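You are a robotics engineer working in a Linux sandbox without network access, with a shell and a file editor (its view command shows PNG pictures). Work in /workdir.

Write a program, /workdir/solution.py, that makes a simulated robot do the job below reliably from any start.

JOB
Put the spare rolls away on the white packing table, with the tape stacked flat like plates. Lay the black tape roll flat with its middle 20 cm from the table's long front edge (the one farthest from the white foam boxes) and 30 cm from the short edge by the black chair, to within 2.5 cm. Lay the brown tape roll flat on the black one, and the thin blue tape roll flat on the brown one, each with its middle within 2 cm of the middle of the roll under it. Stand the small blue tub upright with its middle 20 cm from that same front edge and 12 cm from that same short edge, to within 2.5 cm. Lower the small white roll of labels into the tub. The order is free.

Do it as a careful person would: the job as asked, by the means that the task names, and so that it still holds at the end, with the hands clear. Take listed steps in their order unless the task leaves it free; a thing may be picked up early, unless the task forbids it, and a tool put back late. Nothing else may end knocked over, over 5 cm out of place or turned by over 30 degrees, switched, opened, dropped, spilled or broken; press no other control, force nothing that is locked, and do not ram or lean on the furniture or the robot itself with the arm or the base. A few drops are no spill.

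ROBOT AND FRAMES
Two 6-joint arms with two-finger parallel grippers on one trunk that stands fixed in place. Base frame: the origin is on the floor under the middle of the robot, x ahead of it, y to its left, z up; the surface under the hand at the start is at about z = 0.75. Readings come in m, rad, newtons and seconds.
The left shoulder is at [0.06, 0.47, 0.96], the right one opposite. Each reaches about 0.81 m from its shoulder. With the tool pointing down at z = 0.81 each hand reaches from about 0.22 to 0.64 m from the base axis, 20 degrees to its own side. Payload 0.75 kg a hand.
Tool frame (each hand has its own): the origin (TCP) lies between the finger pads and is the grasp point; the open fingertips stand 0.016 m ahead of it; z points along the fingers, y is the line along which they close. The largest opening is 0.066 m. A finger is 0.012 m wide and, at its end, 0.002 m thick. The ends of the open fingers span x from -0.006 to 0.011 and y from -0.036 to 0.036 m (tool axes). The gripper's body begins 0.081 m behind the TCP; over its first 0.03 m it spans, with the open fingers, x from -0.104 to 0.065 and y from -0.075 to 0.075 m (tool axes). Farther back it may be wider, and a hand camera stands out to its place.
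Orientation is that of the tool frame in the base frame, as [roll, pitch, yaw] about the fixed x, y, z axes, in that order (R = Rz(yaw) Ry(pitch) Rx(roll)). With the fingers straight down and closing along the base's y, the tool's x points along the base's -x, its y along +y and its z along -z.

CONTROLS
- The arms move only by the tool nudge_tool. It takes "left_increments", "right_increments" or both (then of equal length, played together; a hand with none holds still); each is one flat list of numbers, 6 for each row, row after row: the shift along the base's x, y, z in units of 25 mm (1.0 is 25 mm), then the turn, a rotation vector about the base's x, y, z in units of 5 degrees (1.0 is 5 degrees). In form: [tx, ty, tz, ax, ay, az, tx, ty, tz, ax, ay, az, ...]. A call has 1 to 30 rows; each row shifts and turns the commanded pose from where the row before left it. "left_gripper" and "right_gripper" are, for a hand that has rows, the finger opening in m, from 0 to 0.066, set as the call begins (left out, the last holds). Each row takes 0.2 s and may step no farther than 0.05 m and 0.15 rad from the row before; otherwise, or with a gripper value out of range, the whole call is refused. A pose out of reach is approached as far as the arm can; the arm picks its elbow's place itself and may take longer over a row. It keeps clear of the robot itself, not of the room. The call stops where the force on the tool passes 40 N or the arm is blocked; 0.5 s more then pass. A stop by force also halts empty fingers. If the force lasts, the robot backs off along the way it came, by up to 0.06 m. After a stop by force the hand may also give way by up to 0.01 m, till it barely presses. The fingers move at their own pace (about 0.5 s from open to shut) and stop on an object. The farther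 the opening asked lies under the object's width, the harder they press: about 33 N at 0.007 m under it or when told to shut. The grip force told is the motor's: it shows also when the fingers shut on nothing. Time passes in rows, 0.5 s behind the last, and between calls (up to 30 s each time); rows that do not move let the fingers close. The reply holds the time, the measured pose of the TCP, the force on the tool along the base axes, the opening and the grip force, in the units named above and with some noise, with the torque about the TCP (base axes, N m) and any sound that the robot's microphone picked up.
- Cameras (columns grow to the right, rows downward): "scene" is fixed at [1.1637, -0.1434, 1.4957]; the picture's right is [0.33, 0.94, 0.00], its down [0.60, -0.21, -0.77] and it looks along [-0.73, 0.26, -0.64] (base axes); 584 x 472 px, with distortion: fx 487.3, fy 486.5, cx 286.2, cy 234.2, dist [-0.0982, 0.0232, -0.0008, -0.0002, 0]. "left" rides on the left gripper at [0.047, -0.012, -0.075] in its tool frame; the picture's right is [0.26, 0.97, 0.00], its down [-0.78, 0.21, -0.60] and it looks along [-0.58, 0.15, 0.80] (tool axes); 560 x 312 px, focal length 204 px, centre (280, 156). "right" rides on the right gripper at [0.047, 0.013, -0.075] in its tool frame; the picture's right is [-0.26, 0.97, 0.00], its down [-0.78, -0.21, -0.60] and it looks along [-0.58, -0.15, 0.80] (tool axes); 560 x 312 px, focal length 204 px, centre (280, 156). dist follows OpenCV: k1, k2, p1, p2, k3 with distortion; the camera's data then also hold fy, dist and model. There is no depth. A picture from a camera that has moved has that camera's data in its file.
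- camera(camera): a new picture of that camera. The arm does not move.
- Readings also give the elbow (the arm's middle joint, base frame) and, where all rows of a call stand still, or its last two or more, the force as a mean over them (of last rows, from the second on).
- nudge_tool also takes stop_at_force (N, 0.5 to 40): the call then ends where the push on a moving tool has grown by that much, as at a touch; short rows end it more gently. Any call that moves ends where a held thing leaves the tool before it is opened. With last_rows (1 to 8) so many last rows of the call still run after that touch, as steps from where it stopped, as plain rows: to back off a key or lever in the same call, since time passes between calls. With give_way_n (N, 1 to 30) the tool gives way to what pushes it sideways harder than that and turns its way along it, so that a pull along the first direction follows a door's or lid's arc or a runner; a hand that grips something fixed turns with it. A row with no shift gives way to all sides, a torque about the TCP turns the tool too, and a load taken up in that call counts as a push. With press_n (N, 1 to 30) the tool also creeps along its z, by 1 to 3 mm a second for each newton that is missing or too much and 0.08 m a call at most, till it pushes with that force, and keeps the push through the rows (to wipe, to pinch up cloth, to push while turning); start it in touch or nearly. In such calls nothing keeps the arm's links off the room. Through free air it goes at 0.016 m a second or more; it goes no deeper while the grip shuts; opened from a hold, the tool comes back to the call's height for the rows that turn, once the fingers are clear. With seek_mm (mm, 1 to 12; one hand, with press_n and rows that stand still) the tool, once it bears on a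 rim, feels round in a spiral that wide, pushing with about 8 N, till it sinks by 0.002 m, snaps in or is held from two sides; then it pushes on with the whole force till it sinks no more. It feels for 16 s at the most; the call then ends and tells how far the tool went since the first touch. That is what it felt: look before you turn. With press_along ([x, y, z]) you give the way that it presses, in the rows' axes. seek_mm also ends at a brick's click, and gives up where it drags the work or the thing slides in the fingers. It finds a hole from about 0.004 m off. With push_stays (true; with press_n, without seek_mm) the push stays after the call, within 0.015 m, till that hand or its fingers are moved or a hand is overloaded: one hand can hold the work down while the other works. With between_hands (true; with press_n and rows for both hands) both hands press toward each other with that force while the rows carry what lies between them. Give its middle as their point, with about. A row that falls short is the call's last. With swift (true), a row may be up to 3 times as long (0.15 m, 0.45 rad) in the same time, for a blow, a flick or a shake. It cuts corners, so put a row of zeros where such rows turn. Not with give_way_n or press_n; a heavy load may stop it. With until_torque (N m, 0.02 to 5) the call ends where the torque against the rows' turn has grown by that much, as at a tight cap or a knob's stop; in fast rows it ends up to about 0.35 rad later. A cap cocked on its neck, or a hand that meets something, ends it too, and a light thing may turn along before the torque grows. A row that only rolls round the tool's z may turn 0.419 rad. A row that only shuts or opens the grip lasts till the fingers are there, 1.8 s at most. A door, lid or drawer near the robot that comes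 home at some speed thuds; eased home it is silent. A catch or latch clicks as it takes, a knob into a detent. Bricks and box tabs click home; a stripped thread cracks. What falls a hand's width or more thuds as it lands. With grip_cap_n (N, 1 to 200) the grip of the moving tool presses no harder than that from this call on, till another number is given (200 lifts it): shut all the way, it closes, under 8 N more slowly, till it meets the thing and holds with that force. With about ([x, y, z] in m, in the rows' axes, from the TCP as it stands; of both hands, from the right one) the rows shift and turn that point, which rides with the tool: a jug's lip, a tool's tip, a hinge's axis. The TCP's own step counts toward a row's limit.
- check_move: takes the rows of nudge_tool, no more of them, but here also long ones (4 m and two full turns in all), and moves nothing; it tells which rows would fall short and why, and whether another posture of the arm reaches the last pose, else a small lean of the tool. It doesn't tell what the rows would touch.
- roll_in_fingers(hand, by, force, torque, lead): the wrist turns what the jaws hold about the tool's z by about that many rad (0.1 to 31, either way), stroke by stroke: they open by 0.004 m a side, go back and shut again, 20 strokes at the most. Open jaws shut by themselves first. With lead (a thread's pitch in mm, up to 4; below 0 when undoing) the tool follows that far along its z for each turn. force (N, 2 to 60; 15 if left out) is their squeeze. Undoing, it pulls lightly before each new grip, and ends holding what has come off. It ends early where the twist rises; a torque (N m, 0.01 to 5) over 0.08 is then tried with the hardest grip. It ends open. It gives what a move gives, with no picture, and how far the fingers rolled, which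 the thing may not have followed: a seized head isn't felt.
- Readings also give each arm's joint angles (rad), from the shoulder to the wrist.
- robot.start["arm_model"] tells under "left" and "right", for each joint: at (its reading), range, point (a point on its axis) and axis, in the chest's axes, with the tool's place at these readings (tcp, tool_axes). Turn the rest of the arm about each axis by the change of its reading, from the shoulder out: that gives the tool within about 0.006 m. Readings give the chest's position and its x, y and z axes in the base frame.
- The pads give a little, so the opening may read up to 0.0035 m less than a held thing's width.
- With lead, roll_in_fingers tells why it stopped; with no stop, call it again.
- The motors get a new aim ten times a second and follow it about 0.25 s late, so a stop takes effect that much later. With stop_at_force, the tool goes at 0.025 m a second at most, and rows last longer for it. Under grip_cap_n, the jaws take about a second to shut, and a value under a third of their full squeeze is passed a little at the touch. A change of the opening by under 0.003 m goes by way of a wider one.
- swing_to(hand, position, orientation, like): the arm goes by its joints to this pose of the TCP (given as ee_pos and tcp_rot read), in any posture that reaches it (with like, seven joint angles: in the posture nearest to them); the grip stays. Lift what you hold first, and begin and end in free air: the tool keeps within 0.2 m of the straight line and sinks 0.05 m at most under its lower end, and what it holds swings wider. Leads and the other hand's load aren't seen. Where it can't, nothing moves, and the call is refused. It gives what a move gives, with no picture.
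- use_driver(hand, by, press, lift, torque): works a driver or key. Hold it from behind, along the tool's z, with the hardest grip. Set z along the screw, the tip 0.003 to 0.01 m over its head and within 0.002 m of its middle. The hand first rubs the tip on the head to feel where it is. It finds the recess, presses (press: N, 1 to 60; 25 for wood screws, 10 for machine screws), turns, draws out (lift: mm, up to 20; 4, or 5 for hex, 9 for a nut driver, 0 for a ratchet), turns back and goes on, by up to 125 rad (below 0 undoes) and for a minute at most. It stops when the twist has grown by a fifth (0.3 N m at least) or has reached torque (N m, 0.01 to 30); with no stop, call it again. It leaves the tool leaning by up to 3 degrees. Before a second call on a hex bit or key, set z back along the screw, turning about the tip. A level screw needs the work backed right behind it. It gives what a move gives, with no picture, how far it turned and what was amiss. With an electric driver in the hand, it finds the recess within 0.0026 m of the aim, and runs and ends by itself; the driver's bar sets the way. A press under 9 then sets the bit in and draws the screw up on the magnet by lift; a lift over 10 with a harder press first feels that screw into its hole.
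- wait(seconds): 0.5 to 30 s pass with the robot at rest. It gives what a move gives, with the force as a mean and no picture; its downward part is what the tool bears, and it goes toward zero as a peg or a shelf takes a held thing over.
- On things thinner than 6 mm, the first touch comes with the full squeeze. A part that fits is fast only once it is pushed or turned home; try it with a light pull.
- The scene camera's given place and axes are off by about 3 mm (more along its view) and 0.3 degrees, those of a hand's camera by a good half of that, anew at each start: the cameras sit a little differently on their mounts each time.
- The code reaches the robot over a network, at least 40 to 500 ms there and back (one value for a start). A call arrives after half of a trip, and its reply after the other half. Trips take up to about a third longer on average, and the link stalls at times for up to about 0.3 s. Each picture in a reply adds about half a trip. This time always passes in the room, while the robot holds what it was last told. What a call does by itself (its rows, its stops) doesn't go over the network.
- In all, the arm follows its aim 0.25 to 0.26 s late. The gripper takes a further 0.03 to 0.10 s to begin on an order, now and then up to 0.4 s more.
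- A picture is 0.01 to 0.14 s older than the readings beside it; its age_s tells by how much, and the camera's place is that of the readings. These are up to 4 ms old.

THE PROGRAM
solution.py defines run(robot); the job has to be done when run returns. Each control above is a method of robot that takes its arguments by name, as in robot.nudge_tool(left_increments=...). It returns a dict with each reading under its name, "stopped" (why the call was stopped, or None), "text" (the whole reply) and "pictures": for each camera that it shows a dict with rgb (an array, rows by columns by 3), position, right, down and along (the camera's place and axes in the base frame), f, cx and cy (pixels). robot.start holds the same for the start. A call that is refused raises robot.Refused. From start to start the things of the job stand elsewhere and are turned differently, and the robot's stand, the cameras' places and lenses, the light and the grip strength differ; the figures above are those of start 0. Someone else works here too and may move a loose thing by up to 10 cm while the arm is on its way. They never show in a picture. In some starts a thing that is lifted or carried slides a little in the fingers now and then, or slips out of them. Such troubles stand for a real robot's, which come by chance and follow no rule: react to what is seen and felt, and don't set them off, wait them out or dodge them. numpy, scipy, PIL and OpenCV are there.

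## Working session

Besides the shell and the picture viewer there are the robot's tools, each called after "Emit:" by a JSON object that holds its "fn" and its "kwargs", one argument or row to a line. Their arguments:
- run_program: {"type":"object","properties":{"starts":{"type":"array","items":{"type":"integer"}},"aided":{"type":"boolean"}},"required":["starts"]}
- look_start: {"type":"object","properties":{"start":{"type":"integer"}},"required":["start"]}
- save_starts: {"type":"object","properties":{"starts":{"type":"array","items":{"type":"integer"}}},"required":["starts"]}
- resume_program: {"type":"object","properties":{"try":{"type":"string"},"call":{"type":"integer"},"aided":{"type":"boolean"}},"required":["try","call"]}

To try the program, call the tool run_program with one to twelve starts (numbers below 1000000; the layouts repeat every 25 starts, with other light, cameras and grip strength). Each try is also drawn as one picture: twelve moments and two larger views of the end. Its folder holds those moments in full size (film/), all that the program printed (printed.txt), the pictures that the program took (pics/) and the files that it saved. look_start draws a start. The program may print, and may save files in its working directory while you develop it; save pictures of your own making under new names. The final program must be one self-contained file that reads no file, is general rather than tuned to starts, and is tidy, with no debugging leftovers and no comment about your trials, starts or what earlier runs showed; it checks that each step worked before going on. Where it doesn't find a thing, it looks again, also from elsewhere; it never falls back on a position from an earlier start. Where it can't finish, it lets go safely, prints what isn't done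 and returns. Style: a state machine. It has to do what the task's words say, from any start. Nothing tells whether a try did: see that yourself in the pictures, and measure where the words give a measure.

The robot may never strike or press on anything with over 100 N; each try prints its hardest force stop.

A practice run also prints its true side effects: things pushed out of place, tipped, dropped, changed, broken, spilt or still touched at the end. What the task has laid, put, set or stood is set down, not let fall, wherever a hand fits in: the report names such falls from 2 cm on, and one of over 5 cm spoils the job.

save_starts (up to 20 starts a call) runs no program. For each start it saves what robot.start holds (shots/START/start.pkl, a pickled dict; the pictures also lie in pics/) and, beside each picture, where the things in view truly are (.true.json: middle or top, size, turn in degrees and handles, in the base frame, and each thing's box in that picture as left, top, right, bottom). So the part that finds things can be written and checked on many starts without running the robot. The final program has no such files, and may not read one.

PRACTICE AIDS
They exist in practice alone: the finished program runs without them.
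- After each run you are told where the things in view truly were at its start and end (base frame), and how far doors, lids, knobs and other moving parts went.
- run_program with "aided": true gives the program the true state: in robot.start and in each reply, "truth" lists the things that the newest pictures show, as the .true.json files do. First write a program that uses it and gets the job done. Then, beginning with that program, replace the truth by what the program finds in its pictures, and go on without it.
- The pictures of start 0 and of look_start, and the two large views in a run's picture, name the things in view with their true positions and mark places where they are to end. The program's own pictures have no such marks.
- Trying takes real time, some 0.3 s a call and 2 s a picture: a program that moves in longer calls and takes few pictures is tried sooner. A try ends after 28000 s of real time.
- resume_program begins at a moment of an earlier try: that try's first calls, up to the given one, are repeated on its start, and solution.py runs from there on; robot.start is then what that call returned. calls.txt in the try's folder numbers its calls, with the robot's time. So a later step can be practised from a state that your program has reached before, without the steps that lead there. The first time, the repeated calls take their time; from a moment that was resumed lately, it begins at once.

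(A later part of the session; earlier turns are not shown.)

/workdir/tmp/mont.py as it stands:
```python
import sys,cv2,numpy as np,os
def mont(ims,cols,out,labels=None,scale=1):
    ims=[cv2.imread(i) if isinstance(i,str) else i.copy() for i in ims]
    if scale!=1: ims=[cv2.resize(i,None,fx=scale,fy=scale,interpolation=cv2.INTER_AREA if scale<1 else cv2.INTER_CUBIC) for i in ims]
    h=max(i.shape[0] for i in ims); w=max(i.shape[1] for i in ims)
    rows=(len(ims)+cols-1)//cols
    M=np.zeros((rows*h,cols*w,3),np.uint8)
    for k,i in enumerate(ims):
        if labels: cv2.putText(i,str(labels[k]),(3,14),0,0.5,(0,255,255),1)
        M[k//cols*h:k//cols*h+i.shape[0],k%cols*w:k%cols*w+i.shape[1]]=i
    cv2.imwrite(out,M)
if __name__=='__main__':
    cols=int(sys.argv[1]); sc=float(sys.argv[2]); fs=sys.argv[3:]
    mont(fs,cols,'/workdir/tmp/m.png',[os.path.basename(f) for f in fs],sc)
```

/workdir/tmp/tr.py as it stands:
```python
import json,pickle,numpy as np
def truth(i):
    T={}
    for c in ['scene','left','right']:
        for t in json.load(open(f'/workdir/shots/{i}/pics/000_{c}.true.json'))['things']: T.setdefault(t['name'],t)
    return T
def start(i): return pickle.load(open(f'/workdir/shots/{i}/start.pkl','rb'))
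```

View /workdir/tmp/m.png

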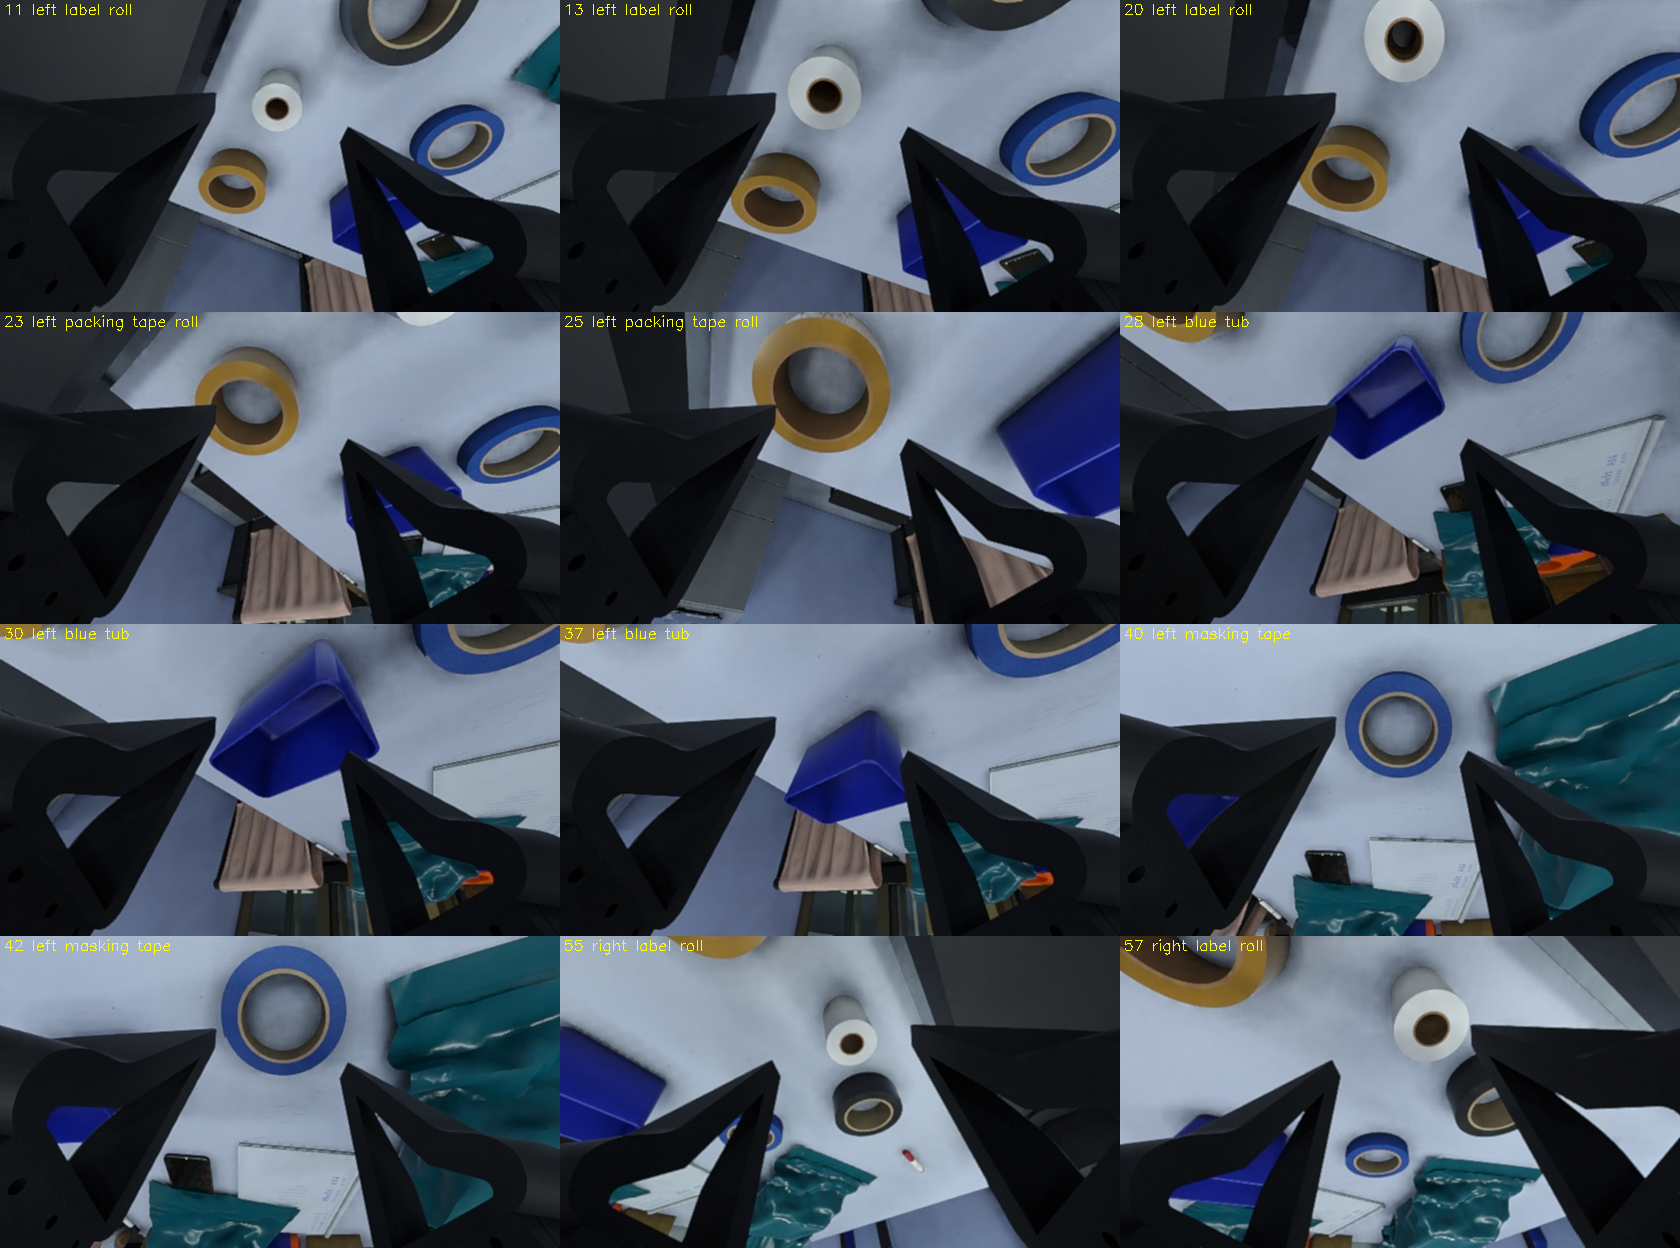

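```bash
cd /workdir; cat > tmp/kin.py <<'E'
import numpy as np
from scipy.spatial.transform import Rotation as Rot
J6=[0,1,3,4,5,6]
class Kin:
    def __init__(s,start,h):
        m=start['arm_model'][h]; s.at=np.array(m['at'])[J6]; s.pt=np.array(m['point'])[J6]; s.ax=np.array(m['axis'])[J6]
        s.ax/=np.linalg.norm(s.ax,axis=1)[:,None]
        s.tcp=np.array(m['tcp']); s.R=Rot.from_matrix(np.array(m['tool_axes']).T).as_matrix(); s.c=np.array(start['chest position'])
    def fk(s,q):
        R=np.eye(3); t=s.c.copy(); P=[];A=[]
        for i in range(6):
            p=R@s.pt[i]+t; a=R@s.ax[i]; P.append(p);A.append(a)
            Ri=Rot.from_rotvec(a*(q[i]-s.at[i])).as_matrix()
            R=Ri@R; t=Ri@(t-p)+p
        p=R@s.tcp+t; P=np.array(P);A=np.array(A)
        J=np.vstack([np.cross(A,p-P).T,A.T])
        return p,R@s.R,J,P
    def ik(s,p,R,q):
        q=np.array(q,float)
        for _ in range(30):
            p1,R1,J,_=s.fk(q)
            e=np.r_[p-p1,Rot.from_matrix(R@R1.T).as_rotvec()]
            q+=np.linalg.solve(J.T@J+1e-6*np.eye(6),J.T@e)
        return q
E
python3 - <<'E'
import sys,pickle; sys.path.insert(0,'/workdir/tmp')
from kin import *
np.set_printoptions(suppress=True,linewidth=200,precision=1)
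L=pickle.load(open('runs/005_start3/log.pkl','rb'))
st=L[0][2]; K={h:Kin(st,h) for h in('left','right')}
prev={h:np.array(st[h+'_joint angles'])[J6] for h in K}; prevc=dict(prev)
for k,(tag,a,r) in enumerate(L):
    if isinstance(a,tuple) and k<50:
        h,p,R=a; q=np.array(r[h+'_joint angles'])[J6]
        pf,Rf,J,_=K[h].fk(q)
        qc=K[h].ik(p,R,q)
        print(k,tag[:5].ljust(5),h[0],'fkerr',(pf-r[h+'_ee_pos'])*1000,'perr',(np.array(r[h+'_ee_pos'])-p)*1000,' dqc',((qc-prevc[h])*1000).astype(int),'dq',((q-prev[h])*1000).astype(int),'qc-q',((qc-q)*1000).astype(int))
        prev[h]=q; prevc[h]=qc
E
```

```text
1 park  l fkerr [-0.2 -0.1  0. ] perr [0.1 1.4 3.2]  dqc [-823 -516  671    0 -161 -822] dq [-838 -508  654    7 -141 -840] qc-q [ 14  -8  16  -7 -19  17]
2 park  r fkerr [-0.2  0.1 -0.1] perr [-0.3 -3.4  4.5]  dqc [-1209  -847  1046     1  -209 -1210] dq [-1244  -839  1025    18  -185 -1244] qc-q [ 34  -8  20 -16 -23  33]
4 up    l fkerr [0.2 0.1 0.4] perr [-0.8  1.9  2.3]  dqc [0 0 0 0 0 0] dq [-6 -2  3  3 -2 -5] qc-q [ 21  -6  13 -10 -17  22]
5 view  l fkerr [-0.1 -0.3  0.2] perr [-3.6  3.7  3. ]  dqc [ 852  509  -32    0 -476  -19] dq [ 865  482   -7    2 -486   -8] qc-q [  7  20 -12 -12  -7  10]
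7 view  l fkerr [-0.3 -0.1  0.2] perr [-4.   5.8  3.3]  dqc [  31  159  -35    0 -123   32] dq [  28  157  -30    2 -119   19] qc-q [ 11  22 -17 -14 -12  23]
9 up    l fkerr [ 0.2 -0.1  0.7] perr [ -2.5   3.3 -10.3]  dqc [   0 -100 -114    0  215    0] dq [   1  -60 -119    0  202    4] qc-q [ 10 -18 -12 -14   0  19]
10 view  l fkerr [-0.5 -0.3 -0.1] perr [-2.5  4.4  1.2]  dqc [ 314  155 -217    0   61  -99] dq [ 319  121 -210   -2   60  -81] qc-q [  4  16 -18 -12   1   1]
12 view  l fkerr [ 0.  -0.2  0.2] perr [-3.1  2.7  0.7]  dqc [ -21  174  -42    0 -131  -26] dq [ -18  183  -52    0 -124  -33] qc-q [  2   7  -9 -12  -6   8]
14 small l fkerr [-0.7  0.2 -0.3] perr [-2.5  2.9  0.5]  dqc [  0  26 -40   0  14   0] dq [  0  22 -33   0   6  -2] qc-q [  2  11 -17 -12   2  11]
15 small l fkerr [-0.3 -0.2 -0.2] perr [-0.9  4.2 -0.1]  dqc [  7  26 -70   0  43   7] dq [  2  28 -69   0  42   2] qc-q [  7  10 -17 -12   3  16]
16 small l fkerr [-0.4  0.1 -0.3] perr [-4.3  3.   0.1]  dqc [-7  6 -1  0 -5 -7] dq [ 0  7 -2  0  0  0] qc-q [  0   9 -16 -12  -1   9]
17 small l fkerr [ 0.3  0.1 -0.2] perr [-4.3  3.2 -5.3]  dqc [  0 -10 -11   0  21   0] dq [-2  0 -9  0 15  0] qc-q [  1   0 -19 -12   5   8]
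18 small l fkerr [-0.1  0.1  0.2] perr [-2.5  5.1  0.8]  dqc [ 34  30 -39   0   9  34] dq [ 30  12 -32   0   8  29] qc-q [  5  17 -25 -12   5  14]
19 small l fkerr [-0.2  0.2 -0.2] perr [-4.   3.5  0.9]  dqc [ -4  18 -28   0   9  -4] dq [  0  20 -31   0  10   0] qc-q [  0  15 -23 -12   5   9]
21 up    l fkerr [-0.1 -0.2  0.1] perr [ -3.8   3.2 -19.1]  dqc [  0 -45 -90   0 135   0] dq [  0   0 -94   0 135   0] qc-q [  0 -29 -18 -12   5   9]
22 view  l fkerr [-0.9 -0.  -0.5] perr [-2.8  5.9 -0.3]  dqc [ 126  135 -112  -56 -189  561] dq [ 126   87  -96  -59 -191  556] qc-q [  1  19 -34  -9   8  13]
24 view  l fkerr [-0.5 -0.3 -0.2] perr [-4.9  4.  -2.5]  dqc [ -63  218 -264  105   44 -604] dq [ -60  221 -262  110   40 -593] qc-q [ -1  15 -36 -13  12   2]
26 up    l fkerr [ 0.1 -0.1  0.1] perr [ -4.5   2.7 -16. ]  dqc [   0  -30 -163   -2  192    9] dq [  -2   -2 -172    0  198    4] qc-q [  0 -13 -26 -16   6   7]
27 view  l fkerr [0.1 0.1 0.4] perr [-2.4  4.5  1.1]  dqc [-373    1  -37  -15   33   93] dq [-381  -35  -28  -18   30   82] qc-q [  8  22 -36 -14  10  18]
29 view  l fkerr [0.  0.3 0.5] perr [-2.   5.2 -7.2]  dqc [  31  -16  251   55 -402  -72] dq [  33    5  236   49 -391  -59] qc-q [  6   1 -20  -7  -1   5]
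31 small l fkerr [0.3 0.3 0.7] perr [-5.4  4.3 -3.7]  dqc [ -4  12 -15   1   3  -4] dq [ 0  0 -4  2  0 -6] qc-q [  1  14 -32  -7   1   6]
32 small l fkerr [ 0.  -0.1 -0.2] perr [ -4.    3.5 -14.7]  dqc [  0 -27  31   0  -4   0] dq [-1  2 16  5 -2 -1] qc-q [  3 -15 -17 -12   0   7]
33 small l fkerr [ 0.1 -0.1  0.4] perr [ -5.3   3.8 -23.5]  dqc [ -1 -23  30   0  -6  -2] dq [  0 -10  30   0  -6  -2] qc-q [  1 -28 -17 -11   0   6]
34 small l fkerr [ 0.2 -0.3  0.8] perr [ -4.9   3.4 -25.1]  dqc [-3 -4  0  1  5 -4] dq [-4 -2  0  1  0 -4] qc-q [  1 -30 -18 -12   5   6]
35 small l fkerr [-0.4  0.2 -0.2] perr [ -5.1   4.2 -13.3]  dqc [ -1  27 -39   0  12   0] dq [ -2   0 -24   0   8  -1] qc-q [  2  -3 -34 -12   8   7]
36 small l fkerr [ 0.1 -0.3  0.4] perr [ -3.1   2.3 -11. ]  dqc [ -2  -7  19   1 -12  -4] dq [-3  0 -2  2 -4 -4] qc-q [  2 -10 -12 -12   0   7]
38 up    l fkerr [-0.1 -0.2 -0.1] perr [ -6.3   4.9 -28.3]  dqc [  0 -25 -96  -5 121  12] dq [  0 -13 -62  -3 106   7] qc-q [  2 -22 -45 -14  14  12]
39 view  l fkerr [-0.3 -0.  -0.3] perr [-3.   0.9 -3.9]  dqc [-187    7   96  -86  234  377] dq [-187  -19   74  -91  237  381] qc-q [  1   4 -22  -9  11   9]
41 view  l fkerr [-0.2 -0.4  0.2] perr [-3.8  1.7 -0.6]  dqc [  -9  151 -210    0   58   84] dq [  -7  138 -197   -3   54   82] qc-q [  0  18 -36  -6  16  11]
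43 up    l fkerr [-0.3 -0.5  0.4] perr [ -5.6   3.  -15. ]  dqc [   0  -13 -142    0  155    0] dq [   0   -2 -115    0  141    5] qc-q [  0   7 -62  -6  29   6]
44 park  l fkerr [-0.7  0.  -0.3] perr [1.4 1.6 1.2]  dqc [ -716 -1357  1377     0   -19  -362] dq [ -734 -1344  1308     3    15  -377] qc-q [ 18  -6   7 -10  -5  20]
45 gap   l fkerr [-0.4 -0.2  0.1] perr [0.4 2.3 1.2]  dqc [0 0 0 0 0 0] dq [-5 -2  0  2  2 -4] qc-q [ 23  -4   7 -12  -7  24]
47 gap   l fkerr [-0.2 -0.3  0.2] perr [-0.1  2.3  1.2]  dqc [0 0 0 0 0 0] dq [ 0 -2  0  0  0  0] qc-q [ 23  -2   6 -12  -7  24]
49 gap   l fkerr [ 0.1 -0.3  0.4] perr [-0.4  2.3  1. ]  dqc [0 0 0 0 0 0] dq [0 0 0 0 0 0] qc-q [ 23  -2   6 -12  -7  24]
```

```bash
cd /workdir; cat > tmp/fitj.py <<'E'
import sys,pickle; sys.path.insert(0,'/workdir/tmp')
from kin import *
np.set_printoptions(suppress=True,linewidth=200,precision=1)
down=Rot.from_euler('xyz',[np.pi,0,np.pi])
for run in ['005_start3','005_start9','005_start20']:
  L=pickle.load(open(f'runs/{run}/log.pkl','rb'))
  st=L[0][2]
  for H in ('left','right'):
    K=Kin(st,H); prev=np.array(st[H+'_joint angles'])[J6]
    R0=Rot.from_euler('xyz',st[H+'_tcp_rot'])
    dR=(R0.inv()*down).as_matrix()
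    rows=[]
    for k,(tag,a,r) in enumerate(L):
        if isinstance(a,tuple) and a[0]==H:
            h,p,R=a; q=np.array(r[h+'_joint angles'])[J6]
            pf,Rf,J,P=K.fk(q)
            qc=K.ik(p,R@dR,q)
            rows.append((q,qc-q,q-prev,P,pf,J)); prev=q
    print(run,H,np.degrees(Rot.from_matrix(dR).as_rotvec()))
    for j in range(6):
        A=[];b=[]
        for q,e,dq,P,pf,J in rows:
            if abs(dq[j])<0.012: continue
            lever=np.hypot(*(P[4]-P[j])[:2]) if j in(1,2) else 0
            s=np.sign(dq[j])
            A.append([1,lever,s,s*lever]); b.append(e[j]*1000)
        A=np.array(A);b=np.array(b)
        if j!=1: A=A[:,[0,2]]
        c=np.linalg.lstsq(A,b,rcond=None)[0]
        print('   j',j,len(b),c,'rms',np.std(A@c-b).round(1))
E
python3 tmp/fitj.py
```

```text
005_start3 left [ 0.2 -0.3 -0. ]
   j 0 12 [ 4.3 -0.2] rms 4.6
   j 1 17 [  1.9   2.9  21.4 -26.4] rms 8.7
   j 2 23 [-12.9   8.8] rms 11.3
   j 3 5 [-6.1  1.6] rms 2.5
   j 4 19 [-5.3  7. ] rms 6.4
   j 5 12 [9.  3.8] rms 5.6
005_start3 right [-0.7 -0.2  0. ]
   j 0 9 [ 3.7 -1.4] rms 7.1
   j 1 13 [ 10.3 -43.6   8.6  25.3] rms 4.6
   j 2 16 [-15.1   8.1] rms 12.3
   j 3 8 [-5.1  0.6] rms 2.8
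   j 4 16 [1.7 5.2] rms 10.1
   j 5 14 [2.8 0.8] rms 6.8
005_start9 left [ 0.4 -0.5 -0.1]
   j 0 14 [2.7 1.1] rms 3.9
   j 1 15 [  6.7 -24.   20.4 -10.2] rms 10.1
   j 2 20 [-2.2 11. ] rms 10.0
   j 3 3 [-4.9  1.5] rms 0.2
   j 4 21 [-11.1   4.3] rms 7.6
   j 5 15 [5.8 0.2] rms 4.8
005_start9 right [-0.8 -0.4  0. ]
   j 0 5 [ 0.3 -0.6] rms 2.7
   j 1 13 [  94.5 -212.    92.4 -133.7] rms 7.4
   j 2 14 [27.1  4.9] rms 17.7
   j 3 4 [-10.3   2.5] rms 2.3
   j 4 13 [-35.9  -0.6] rms 8.4
   j 5 7 [ 3.4 -2.7] rms 3.5
005_start20 left [ 0.6 -0.5 -0.1]
   j 0 9 [2.1 1.2] rms 2.5
   j 1 12 [ 20.2 -56.4  34.  -38.9] rms 11.6
   j 2 19 [14.2  4. ] rms 11.6
   j 3 6 [-9.   2.4] rms 3.4
   j 4 17 [-27.3   2.5] rms 7.9
   j 5 11 [6.2 0. ] rms 4.8
005_start20 right [-0.6 -0.5  0. ]
   j 0 7 [0.6 8.7] rms 5.6
   j 1 15 [ 20.8 -79.3  16.9   9.1] rms 5.3
   j 2 20 [12.5  9.9] rms 7.3
   j 3 6 [-6.6  0.3] rms 1.2
   j 4 19 [-19.6   1.8] rms 5.7
   j 5 12 [3.1 5.2] rms 6.8
```

```bash
cd /workdir; cat > tmp/fitj.py <<'E'
import sys,pickle; sys.path.insert(0,'/workdir/tmp')
from kin import *
np.set_printoptions(suppress=True,linewidth=200,precision=1)
runs=['005_start3','005_start9','005_start20']
A=[];b=[];js=[];ids=[];meta=[]
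NP=6*3+1
n=0
for run in runs:
  L=pickle.load(open(f'runs/{run}/log.pkl','rb'))
  st=L[0][2]
  for H in ('left','right'):
    K=Kin(st,H); prev=np.array(st[H+'_joint angles'])[J6]
    for k,(tag,a,r) in enumerate(L):
        if isinstance(a,tuple) and a[0]==H:
            h,p,R=a; q=np.array(r[h+'_joint angles'])[J6]
            pf,Rf,J,P=K.fk(q)
            qc=K.ik(p,R,q); Ji=np.linalg.inv(K.fk(qc)[2]); dq=q-prev; prev=q
            B=Ji.copy(); B[:,3:]=Ji[:,3:]@R
            for j in range(6):
                if abs(dq[j])<0.012 : continue
                lever=np.hypot(*(P[4]-P[j])[:2]) if j in(1,2) else (np.cross(P[4]-pf,[0,0,1])@J[3:,4]) if j==4 else 0
                s=np.sign(dq[j]); row=np.zeros(18+36)
                row[3*j:3*j+3]=[lever,s,s*lever]; row[18+6*n:24+6*n]=-B[j]
                A.append(row); b.append((qc-q)[j]*1000); js.append(j); ids.append(n); meta.append((run,H,k,tag,dq[j],lever))
    n+=1
A=np.array(A);b=np.array(b);js=np.array(js);ids=np.array(ids)
c=np.linalg.solve(A.T@A+1e-3*np.eye(54),A.T@b)
print(c[:18].reshape(6,3)); print(c[18:].reshape(6,6))
res=b-A@c
for j in range(6): print(j,(js==j).sum(),res[js==j].std().round(1),[round(float(np.mean((res*A[:,3*j+1])[(js==j)&(ids==i)])),1) for i in range(6)])
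for i in np.argsort(-abs(res))[:10]: print(js[i],meta[i],res[i].round(1))
E
python3 tmp/fitj.py
```

```text
[[  0.    0.6   0. ]
 [-47.   20.1 -12.3]
 [-42.7 -87.7 319.8]
 [  0.    2.4   0. ]
 [ 42.5   3.6 -37.2]
 [  0.    1.9   0. ]]
[[ -1.6   0.6   7.2   9.5 -14.9   3.6]
 [ -4.1   7.4  15.5 -16.4 -27.3 -19.9]
 [  0.4   0.7   7.8  10.9 -17.1  -1.1]
 [ -2.8   1.8  13.  -21.5  -9.5  -3.9]
 [ -1.7  -2.2  12.2  16.  -16.1   6.7]
 [  0.4   1.8   9.3 -14.6 -15.5  -0.9]]
0 56 9.8 [1.0, -7.0, 1.0, -1.6, 0.3, 6.1]
1 85 25.8 [-3.7, -4.2, -1.6, 5.7, 1.1, 3.6]
2 112 42.2 [0.7, -7.9, 2.7, 0.0, -0.3, 3.1]
3 32 5.0 [1.2, 0.8, -0.1, -1.1, 0.6, -1.8]
4 105 22.2 [1.6, -4.7, 0.6, -0.5, 0.5, 1.6]
5 71 7.0 [4.0, -2.5, 0.1, -3.2, -1.9, 2.3]
2 ('005_start3', 'right', 65, 'up', np.float64(-0.34199999999999997), np.float64(0.28905596600690414)) 411.2
1 ('005_start3', 'right', 65, 'up', np.float64(0.09100000000000008), np.float64(0.5778604717116997)) -214.1
4 ('005_start3', 'right', 65, 'up', np.float64(0.23499999999999988), np.float64(0.03182194656843205)) -201.1
2 ('005_start3', 'right', 61, 'small', np.float64(-0.026000000000000023), np.float64(0.2999822374413297)) -69.7
2 ('005_start3', 'right', 59, 'small', np.float64(-0.08499999999999996), np.float64(0.29997195603150084)) -63.5
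2 ('005_start3', 'right', 56, 'view', np.float64(-0.18700000000000006), np.float64(0.2985211953239)) -54.3
2 ('005_start3', 'right', 58, 'small', np.float64(-0.10799999999999998), np.float64(0.2996320197899642)) -52.0
0 ('005_start3', 'right', 2, 'park', np.float64(-1.244), 0) 48.4
2 ('005_start3', 'right', 70, 'up', np.float64(-0.12199999999999989), np.float64(0.28911477525779716)) -46.7
2 ('005_start3', 'right', 68, 'view', np.float64(-0.04400000000000004), np.float64(0.2741489891343681)) -43.9
```

```bash
cd /workdir; python3 - <<'E'
s=open('tmp/fitj.py').read()
s=s.replace("if abs(dq[j])<0.012 : continue","if abs(dq[j])<0.012 or qc[2]<0.6 or tag=='park': continue").replace("if j in(1,2) else (np.cross(P[4]-pf,[0,0,1])@J[3:,4]) if j==4 else 0","-0.5 if j==1 else 0")
s=s.replace("c=np.linalg.solve(A.T@A+1e-3*np.eye(54),A.T@b)","""w=np.ones(len(b))
for it in range(10):
    c=np.linalg.solve((A.T*w)@A+1e-3*np.eye(54),(A.T*w)@b); w=1/(1+((b-A@c)/5)**2)""")
open('tmp/fitj.py','w').write(s)
E
python3 tmp/fitj.py
```

```text
[[  0.    2.6   0. ]
 [ 71.9   3.2 -97.2]
 [  0.    7.6   0. ]
 [  0.    0.9   0. ]
 [  0.    4.4   0. ]
 [  0.    2.4   0. ]]
[[ -2.9   2.8   0.8  10.9   1.3   2.7]
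 [ -2.7   0.8  -0.6 -20.5  -3.2   1.1]
 [ -2.4   2.    2.7  12.2  -2.4   0. ]
 [ -2.9  -0.3   4.6 -17.6   7.9  -3.8]
 [ -1.7   0.1   7.1  19.9  -3.8   1.7]
 [ -1.5   0.1   2.7 -14.4  -0.1  -3. ]]
0 43 2.9 [-1.0, 0.6, 0.2, -3.4, -1.1, 3.3]
1 72 32.7 [2.6, -13.5, 0.4, 8.5, 8.6, 10.7]
2 98 49.5 [-1.2, -38.2, -0.2, 3.0, -2.0, 3.2]
3 25 3.3 [-0.3, 1.2, 0.3, -1.2, -0.3, -1.8]
4 90 26.4 [0.3, -22.3, -0.6, -0.4, -0.2, -1.1]
5 58 5.0 [2.8, -0.6, -1.2, -3.6, -3.5, 0.5]
2 ('005_start3', 'right', 65, 'up', np.float64(-0.34199999999999997), 0) 484.5
4 ('005_start3', 'right', 65, 'up', np.float64(0.23499999999999988), 0) -247.7
1 ('005_start3', 'right', 65, 'up', np.float64(0.09100000000000008), np.float64(0.07786047171169974)) -246.4
1 ('005_start20', 'right', 75, 'up', np.float64(-0.018999999999999906), np.float64(0.05573683527667872)) -58.2
1 ('005_start9', 'left', 39, 'view', np.float64(-0.15200000000000002), np.float64(0.011615341462818618)) -56.6
1 ('005_start20', 'right', 70, 'small', np.float64(-0.01200000000000001), np.float64(0.053426896080978614)) -55.6
1 ('005_start9', 'right', 61, 'small', np.float64(-0.02400000000000002), np.float64(0.06655407228539512)) -52.6
1 ('005_start3', 'right', 82, 'up', np.float64(-0.027999999999999914), np.float64(0.029119975542087895)) -48.8
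1 ('005_start20', 'left', 21, 'up', np.float64(-0.018000000000000016), np.float64(0.020377624282373552)) -44.7
1 ('005_start20', 'left', 17, 'small', np.float64(-0.01200000000000001), np.float64(0.014341200661843745)) -43.7
```

```bash
cd /workdir; cat > tmp/fitj2.py <<'E'
import sys,pickle; sys.path.insert(0,'/workdir/tmp')
from kin import *
import cv2
np.set_printoptions(suppress=True,linewidth=200,precision=1)
runs=['005_start3','005_start9','005_start20']
down=Rot.from_euler('xyz',[np.pi,0,np.pi])
im=np.full((800,1500,3),255,np.uint8)
for run in runs:
  L=pickle.load(open(f'runs/{run}/log.pkl','rb'))
  st=L[0][2]
  for H in ('left','right'):
    K=Kin(st,H); prev=np.array(st[H+'_joint angles'])[J6]; prevc=prev.copy()
    dR=(Rot.from_euler('xyz',st[H+'_tcp_rot']).inv()*down).as_matrix()
    for k,(tag,a,r) in enumerate(L):
        if isinstance(a,tuple) and a[0]==H:
            h,p,R=a; q=np.array(r[h+'_joint angles'])[J6]
            pf,Rf,J,P=K.fk(q)
            qc=K.ik(p+[0.002,-0.001,-0.002],R@dR,q); dq=q-prev; prev=q
            reach=np.hypot(*(P[4]-P[1])[:2])
            for j in range(6):
                col=(0,0,255) if dq[j]>0.008 else (255,0,0) if dq[j]<-0.008 else (170,170,170)
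                x=int(j%3*500+reach*750); y=int(j//3*400+200-(qc-q)[j]*2500)
                cv2.circle(im,(x,y),3 if abs(dq[j])<0.06 else 6,col,1 if H=='left' else -1)
for j in range(6):
    for v in range(-60,61,20): cv2.line(im,(j%3*500,int(j//3*400+200-v*2.5)),(j%3*500+490,int(j//3*400+200-v*2.5)),(200,200,200) if v else (0,0,0),1)
cv2.imwrite('tmp/m.png',im)
E
python3 tmp/fitj2.py
```

```text
(no output)
```

View /workdir/tmp/m.png

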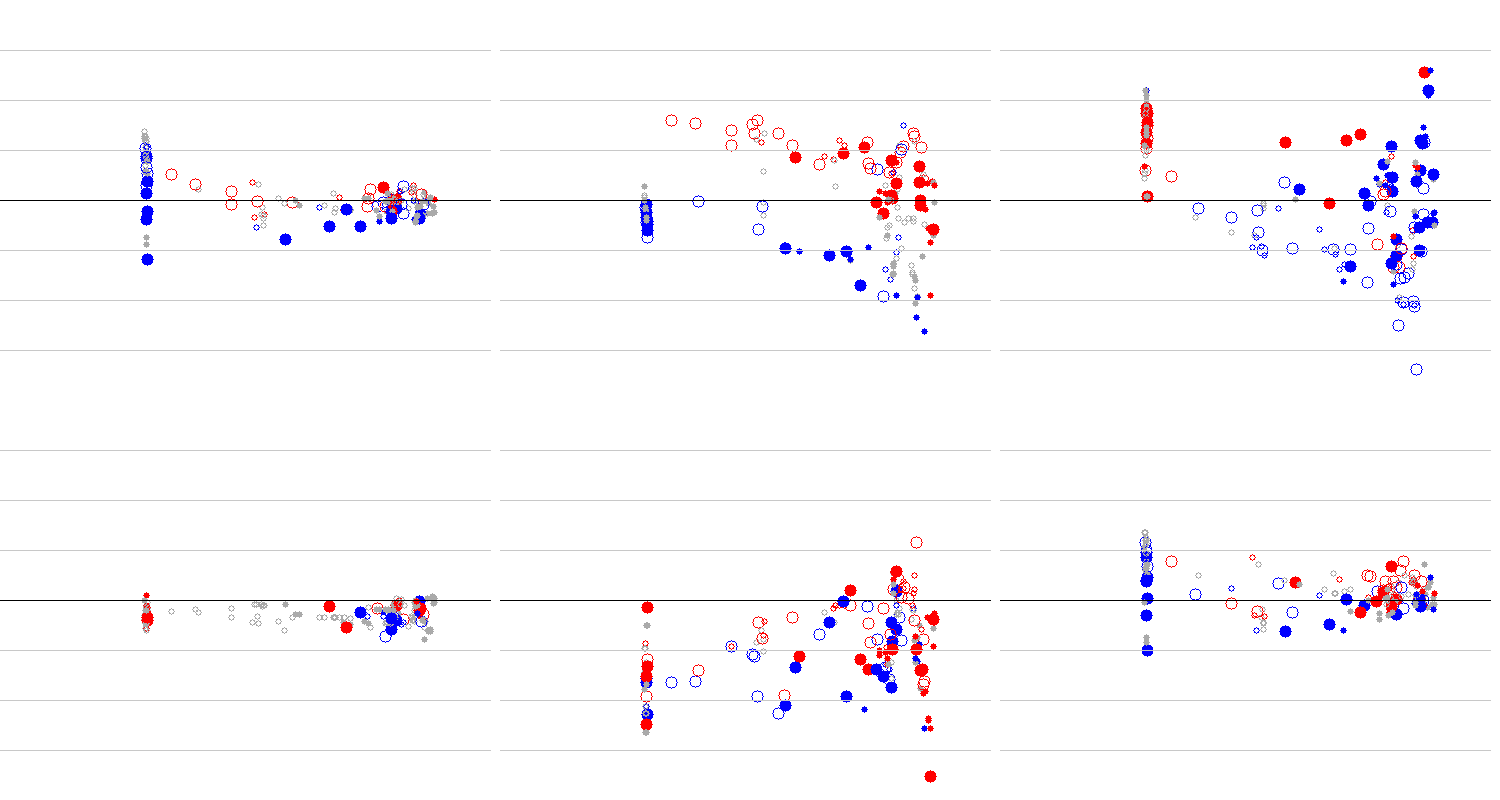

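```bash
cd /workdir
python3 - <<'E'
import sys; sys.path.insert(0,'/workdir/tmp')
from tr import *
from mont import mont
import cv2
ims=[]
for i in (1,9,19,22,23,27,29,26):
    s=start(i); im=s['pictures']['scene']['rgb'][:,:,::-1]
    for t in json.load(open(f'shots/{i}/pics/000_scene.true.json'))['things']:
        if t['name'] in('blue tub','duct tape','label roll','masking tape','packing tape roll'):
            b=t['box']; c=((b[0]+b[2])/2,(b[1]+b[3])/2); w=int(max(b[2]-b[0],b[3]-b[1])*1.4)
            ims.append(cv2.resize(cv2.getRectSubPix(np.ascontiguousarray(im),(w,w),c),(150,150),interpolation=cv2.INTER_NEAREST))
mont(ims,10,'tmp/m.png')
E
```

```text
(no output)
```

View /workdir/tmp/m.png

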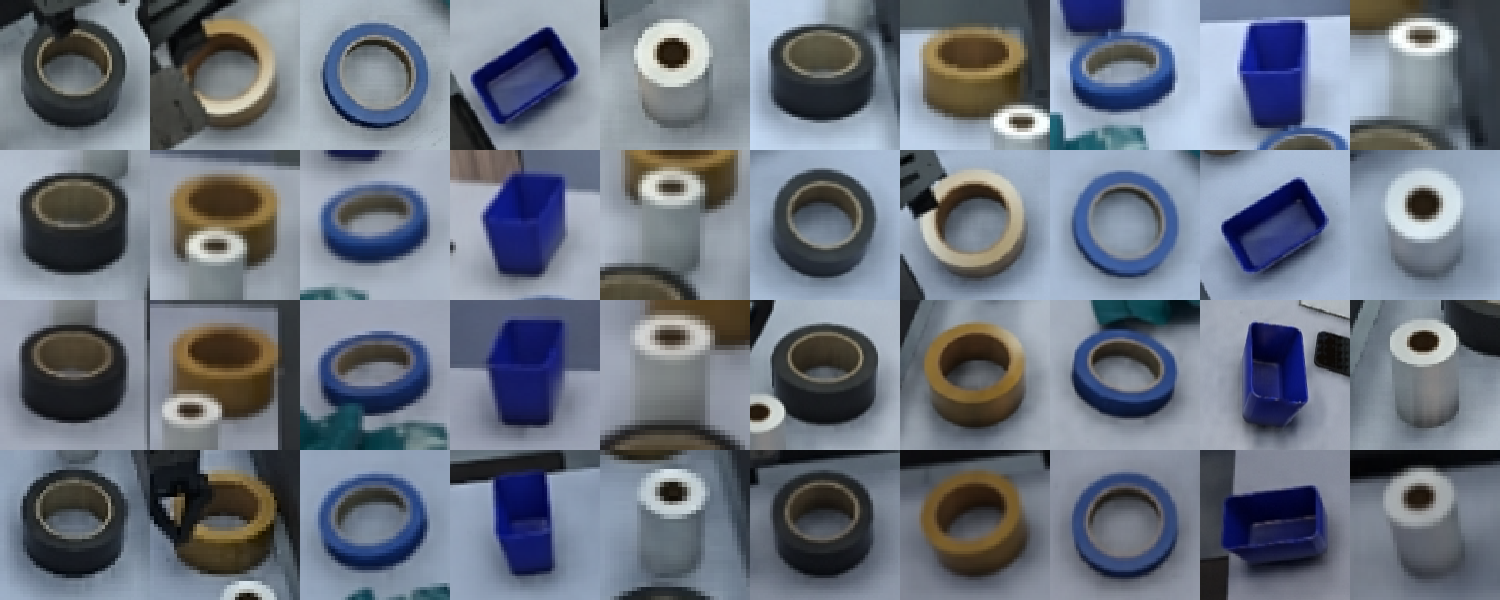

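```bash
cd /workdir; cat > tmp/col.py <<'E'
import sys; sys.path.insert(0,'/workdir/tmp')
from tr import *
import cv2
np.set_printoptions(suppress=True,linewidth=200,precision=2)
def proj(p,P):
    R=np.array([p['right'],p['down'],p['along']]); X=(np.atleast_2d(P)-p['position'])@R.T
    x,y=X[:,0]/X[:,2],X[:,1]/X[:,2]; k1,k2,p1,p2,k3=p.get('dist',[0]*5); r2=x*x+y*y; g=1+k1*r2+k2*r2**2+k3*r2**3
    return np.c_[p['f']*(x*g+2*p1*x*y+p2*(r2+2*x*x))+p['cx'],p.get('fy',p['f'])*(y*g+p1*(r2+2*y*y)+2*p2*x*y)+p['cy']]
def samp(p,P):
    u=np.round(proj(p,P)).astype(int); h,w=p['rgb'].shape[:2]; ok=(u[:,0]>=0)&(u[:,0]<w)&(u[:,1]>=0)&(u[:,1]<h)
    return p['rgb'][u[ok,1],u[ok,0]].astype(float)
D={}
W=[]
for i in range(33):
    T=truth(i); p=start(i)['pictures']['scene']
    c=np.array(T['front packing table strip']['top'])+[-0.135,-0.607,0]
    g=np.mgrid[0.05:0.3:0.01,0.03:0.6:0.01].reshape(2,-1).T
    tab=samp(p,c+np.c_[g,0*g[:,0]]); l=tab.sum(1); w=np.median(tab[l>np.percentile(l,55)],0); W.append(w)
    def add(k,v): D.setdefault(k,[]).append(v/w)
    add('table',tab[l>np.percentile(l,30)][::10])
    th=np.linspace(0,6.28,40); cs=np.c_[np.cos(th),np.sin(th),0*th]
    for n,ro,ri in(('duct tape',.0575,.04),('packing tape roll',.0525,.039),('masking tape',.056,.041),('label roll',.027,.013)):
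        t=T[n]; ce=np.array(t['centre']); top=ce.copy(); top[2]=t['foot_top_z'][1]
        v=p['position']-ce; v[2]=0; v/=np.linalg.norm(v); f=cs[cs@v>0.6]
        add(n+' top',samp(p,top+cs*(ro+ri)/2)); add(n+' side',samp(p,ce+f*ro)); add(n+' in',samp(p,top-[0,0,0.013 if ri>.02 else 0.008]-f*ri))
        add('shadow',samp(p,ce*[1,1,0]+[0,0,.75]+f*(ro+0.012)))
    ce=np.array(T['blue tub']['centre']); add('tub',samp(p,ce+np.random.uniform(-1,1,(60,3))*[.02,.045,.03]))
    add('teal',samp(p,c+[0.55,0.65,0.08]+np.random.uniform(-1,1,(40,3))*[.05,.05,0]))
W=np.array(W); print(W.min(0),W.max(0),(W/W[:,1:2]).min(0),(W/W[:,1:2]).max(0))
for k,v in D.items():
    out=[]
    for fn in (lambda a:a.mean(1),lambda a:(a[:,0]-a[:,2])/(a[:,0]+a[:,2]+0.1),lambda a:(a[:,1]-a[:,2])/(a[:,1]+a[:,2]+0.1)):
        m=np.array([np.median(fn(a)) for a in v if len(a)]); out.append(str(np.percentile(m,[0,10,50,90,100])))
    print(k.ljust(24),*out)
E
python3 tmp/col.py
```

```text
[141. 149. 160.] [213. 228. 255.] [0.88 1.   1.04] [1.01 1.   1.16]
table                    [0.93 0.96 0.97 0.98 0.99] [-0. -0. -0.  0.  0.] [-0.01 -0.   -0.    0.    0.  ]
duct tape top            [0.2  0.22 0.28 0.35 0.42] [-0.01 -0.    0.02  0.04  0.08] [0.   0.   0.03 0.04 0.06]
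duct tape side           [0.13 0.14 0.16 0.2  0.25] [-0.07 -0.06 -0.05 -0.03 -0.02] [-0.05 -0.04 -0.03 -0.02 -0.01]
duct tape in             [0.23 0.25 0.29 0.37 0.51] [0.17 0.21 0.23 0.24 0.26] [0.11 0.14 0.15 0.16 0.18]
shadow                   [0.18 0.56 0.75 0.85 0.98] [-0.61 -0.02 -0.    0.01  0.26] [-0.56 -0.01 -0.    0.01  0.17]
packing tape roll top    [0.36 0.52 0.58 0.68 0.98] [0.14 0.25 0.4  0.52 0.53] [0.09 0.17 0.28 0.4  0.41]
packing tape roll side   [0.2  0.3  0.33 0.4  0.76] [0.11 0.2  0.31 0.36 0.4 ] [0.07 0.11 0.19 0.25 0.27]
packing tape roll in     [0.19 0.21 0.24 0.3  0.34] [0.36 0.37 0.41 0.42 0.47] [0.21 0.22 0.24 0.26 0.3 ]
masking tape top         [0.29 0.45 0.51 0.56 0.63] [-0.4  -0.35 -0.3  -0.22 -0.1 ] [-0.24 -0.2  -0.18 -0.14 -0.07]
masking tape side        [0.12 0.14 0.2  0.54 0.83] [-0.56 -0.5  -0.44 -0.19 -0.  ] [-0.32 -0.3  -0.27 -0.13 -0.  ]
masking tape in          [0.18 0.19 0.31 0.56 0.7 ] [-0.2   0.02  0.16  0.19  0.22] [-0.12  0.01  0.1   0.13  0.15]
label roll top           [0.68 0.88 1.14 1.2  1.24] [0.02 0.05 0.06 0.08 0.09] [0.02 0.04 0.05 0.05 0.06]
label roll side          [0.61 0.63 0.67 0.72 0.74] [-0.    0.    0.02  0.03  0.04] [0.   0.01 0.01 0.02 0.03]
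label roll in            [0.11 0.14 0.31 0.91 1.16] [0.05 0.11 0.21 0.33 0.41] [0.04 0.07 0.13 0.2  0.27]
tub                      [0.17 0.18 0.26 0.4  0.45] [-0.62 -0.56 -0.48 -0.23 -0.2 ] [-0.54 -0.49 -0.43 -0.21 -0.18]
teal                     [0.32 0.34 0.38 0.55 0.61] [-0.6  -0.53 -0.4  -0.19 -0.14] [-0.04 -0.03 -0.01  0.    0.01]
```

```bash
cd /workdir; python3 - <<'E'
import sys,pickle; sys.path.insert(0,'/workdir/tmp')
from mont import mont
from kin import *
import cv2
L=pickle.load(open('runs/005_start9/log.pkl','rb'))
ims=[];lab=[]
for k,(tag,a,r) in enumerate(L):
    if tag=='gap' and isinstance(a,str):
        prev=L[k-1][2]; p=r['pictures'][a]
        R=Rot.from_euler('xyz',prev[a+'_tcp_rot']).as_matrix()
        print(a,prev[a+'_finger_gap'],(R.T@(p['position']-prev[a+'_ee_pos'])).round(4),(R.T@p['right']).round(3),(R.T@p['along']).round(3),p['f'])
        if a=='left':
            im=(255*(p['rgb'][:,:,::-1]/255.)**0.55).astype(np.uint8); im=cv2.resize(im,None,fx=1.5,fy=1.5)
            for x in range(0,560,50): cv2.line(im,(int(x*1.5),0),(int(x*1.5),8),(0,0,255)); cv2.putText(im,str(x),(int(x*1.5),28),0,0.35,(0,0,255))
            for y in range(50,312,50): cv2.line(im,(0,int(y*1.5)),(8,int(y*1.5)),(0,0,255)); cv2.putText(im,str(y),(10,int(y*1.5)),0,0.35,(0,0,255))
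            ims.append(im); lab.append(prev[a+'_finger_gap'])
mont(ims,2,'tmp/m.png',lab)
im=cv2.imread('runs/004_start0/film/03_8s.png'); print(im.shape)
E
```

```text
left 0.05 [ 0.0478 -0.0131 -0.0754] [ 0.257  0.967 -0.001] [-0.576  0.153  0.803] 204.2
left 0.0351 [ 0.0477 -0.0128 -0.0755] [0.257 0.967 0.001] [-0.577  0.153  0.802] 204.2
left 0.0181 [ 0.0475 -0.0131 -0.0756] [ 0.256  0.967 -0.001] [-0.576  0.154  0.803] 204.2
left 0.0016 [ 0.0475 -0.0129 -0.0755] [0.257 0.966 0.001] [-0.576  0.153  0.803] 204.2
right 0.0499 [ 0.0475  0.0128 -0.0749] [-0.256  0.967 -0.001] [-0.577 -0.152  0.803] 204.2
right 0.0351 [ 0.0474  0.0128 -0.0749] [-0.257  0.967 -0.001] [-0.576 -0.152  0.803] 204.2
right 0.0178 [ 0.0479  0.0127 -0.0751] [-0.256  0.967 -0.001] [-0.577 -0.152  0.802] 204.2
right 0.0019 [ 0.0479  0.0127 -0.0751] [-0.256  0.967 -0.   ] [-0.577 -0.153  0.803] 204.2
(400, 640, 3)
```

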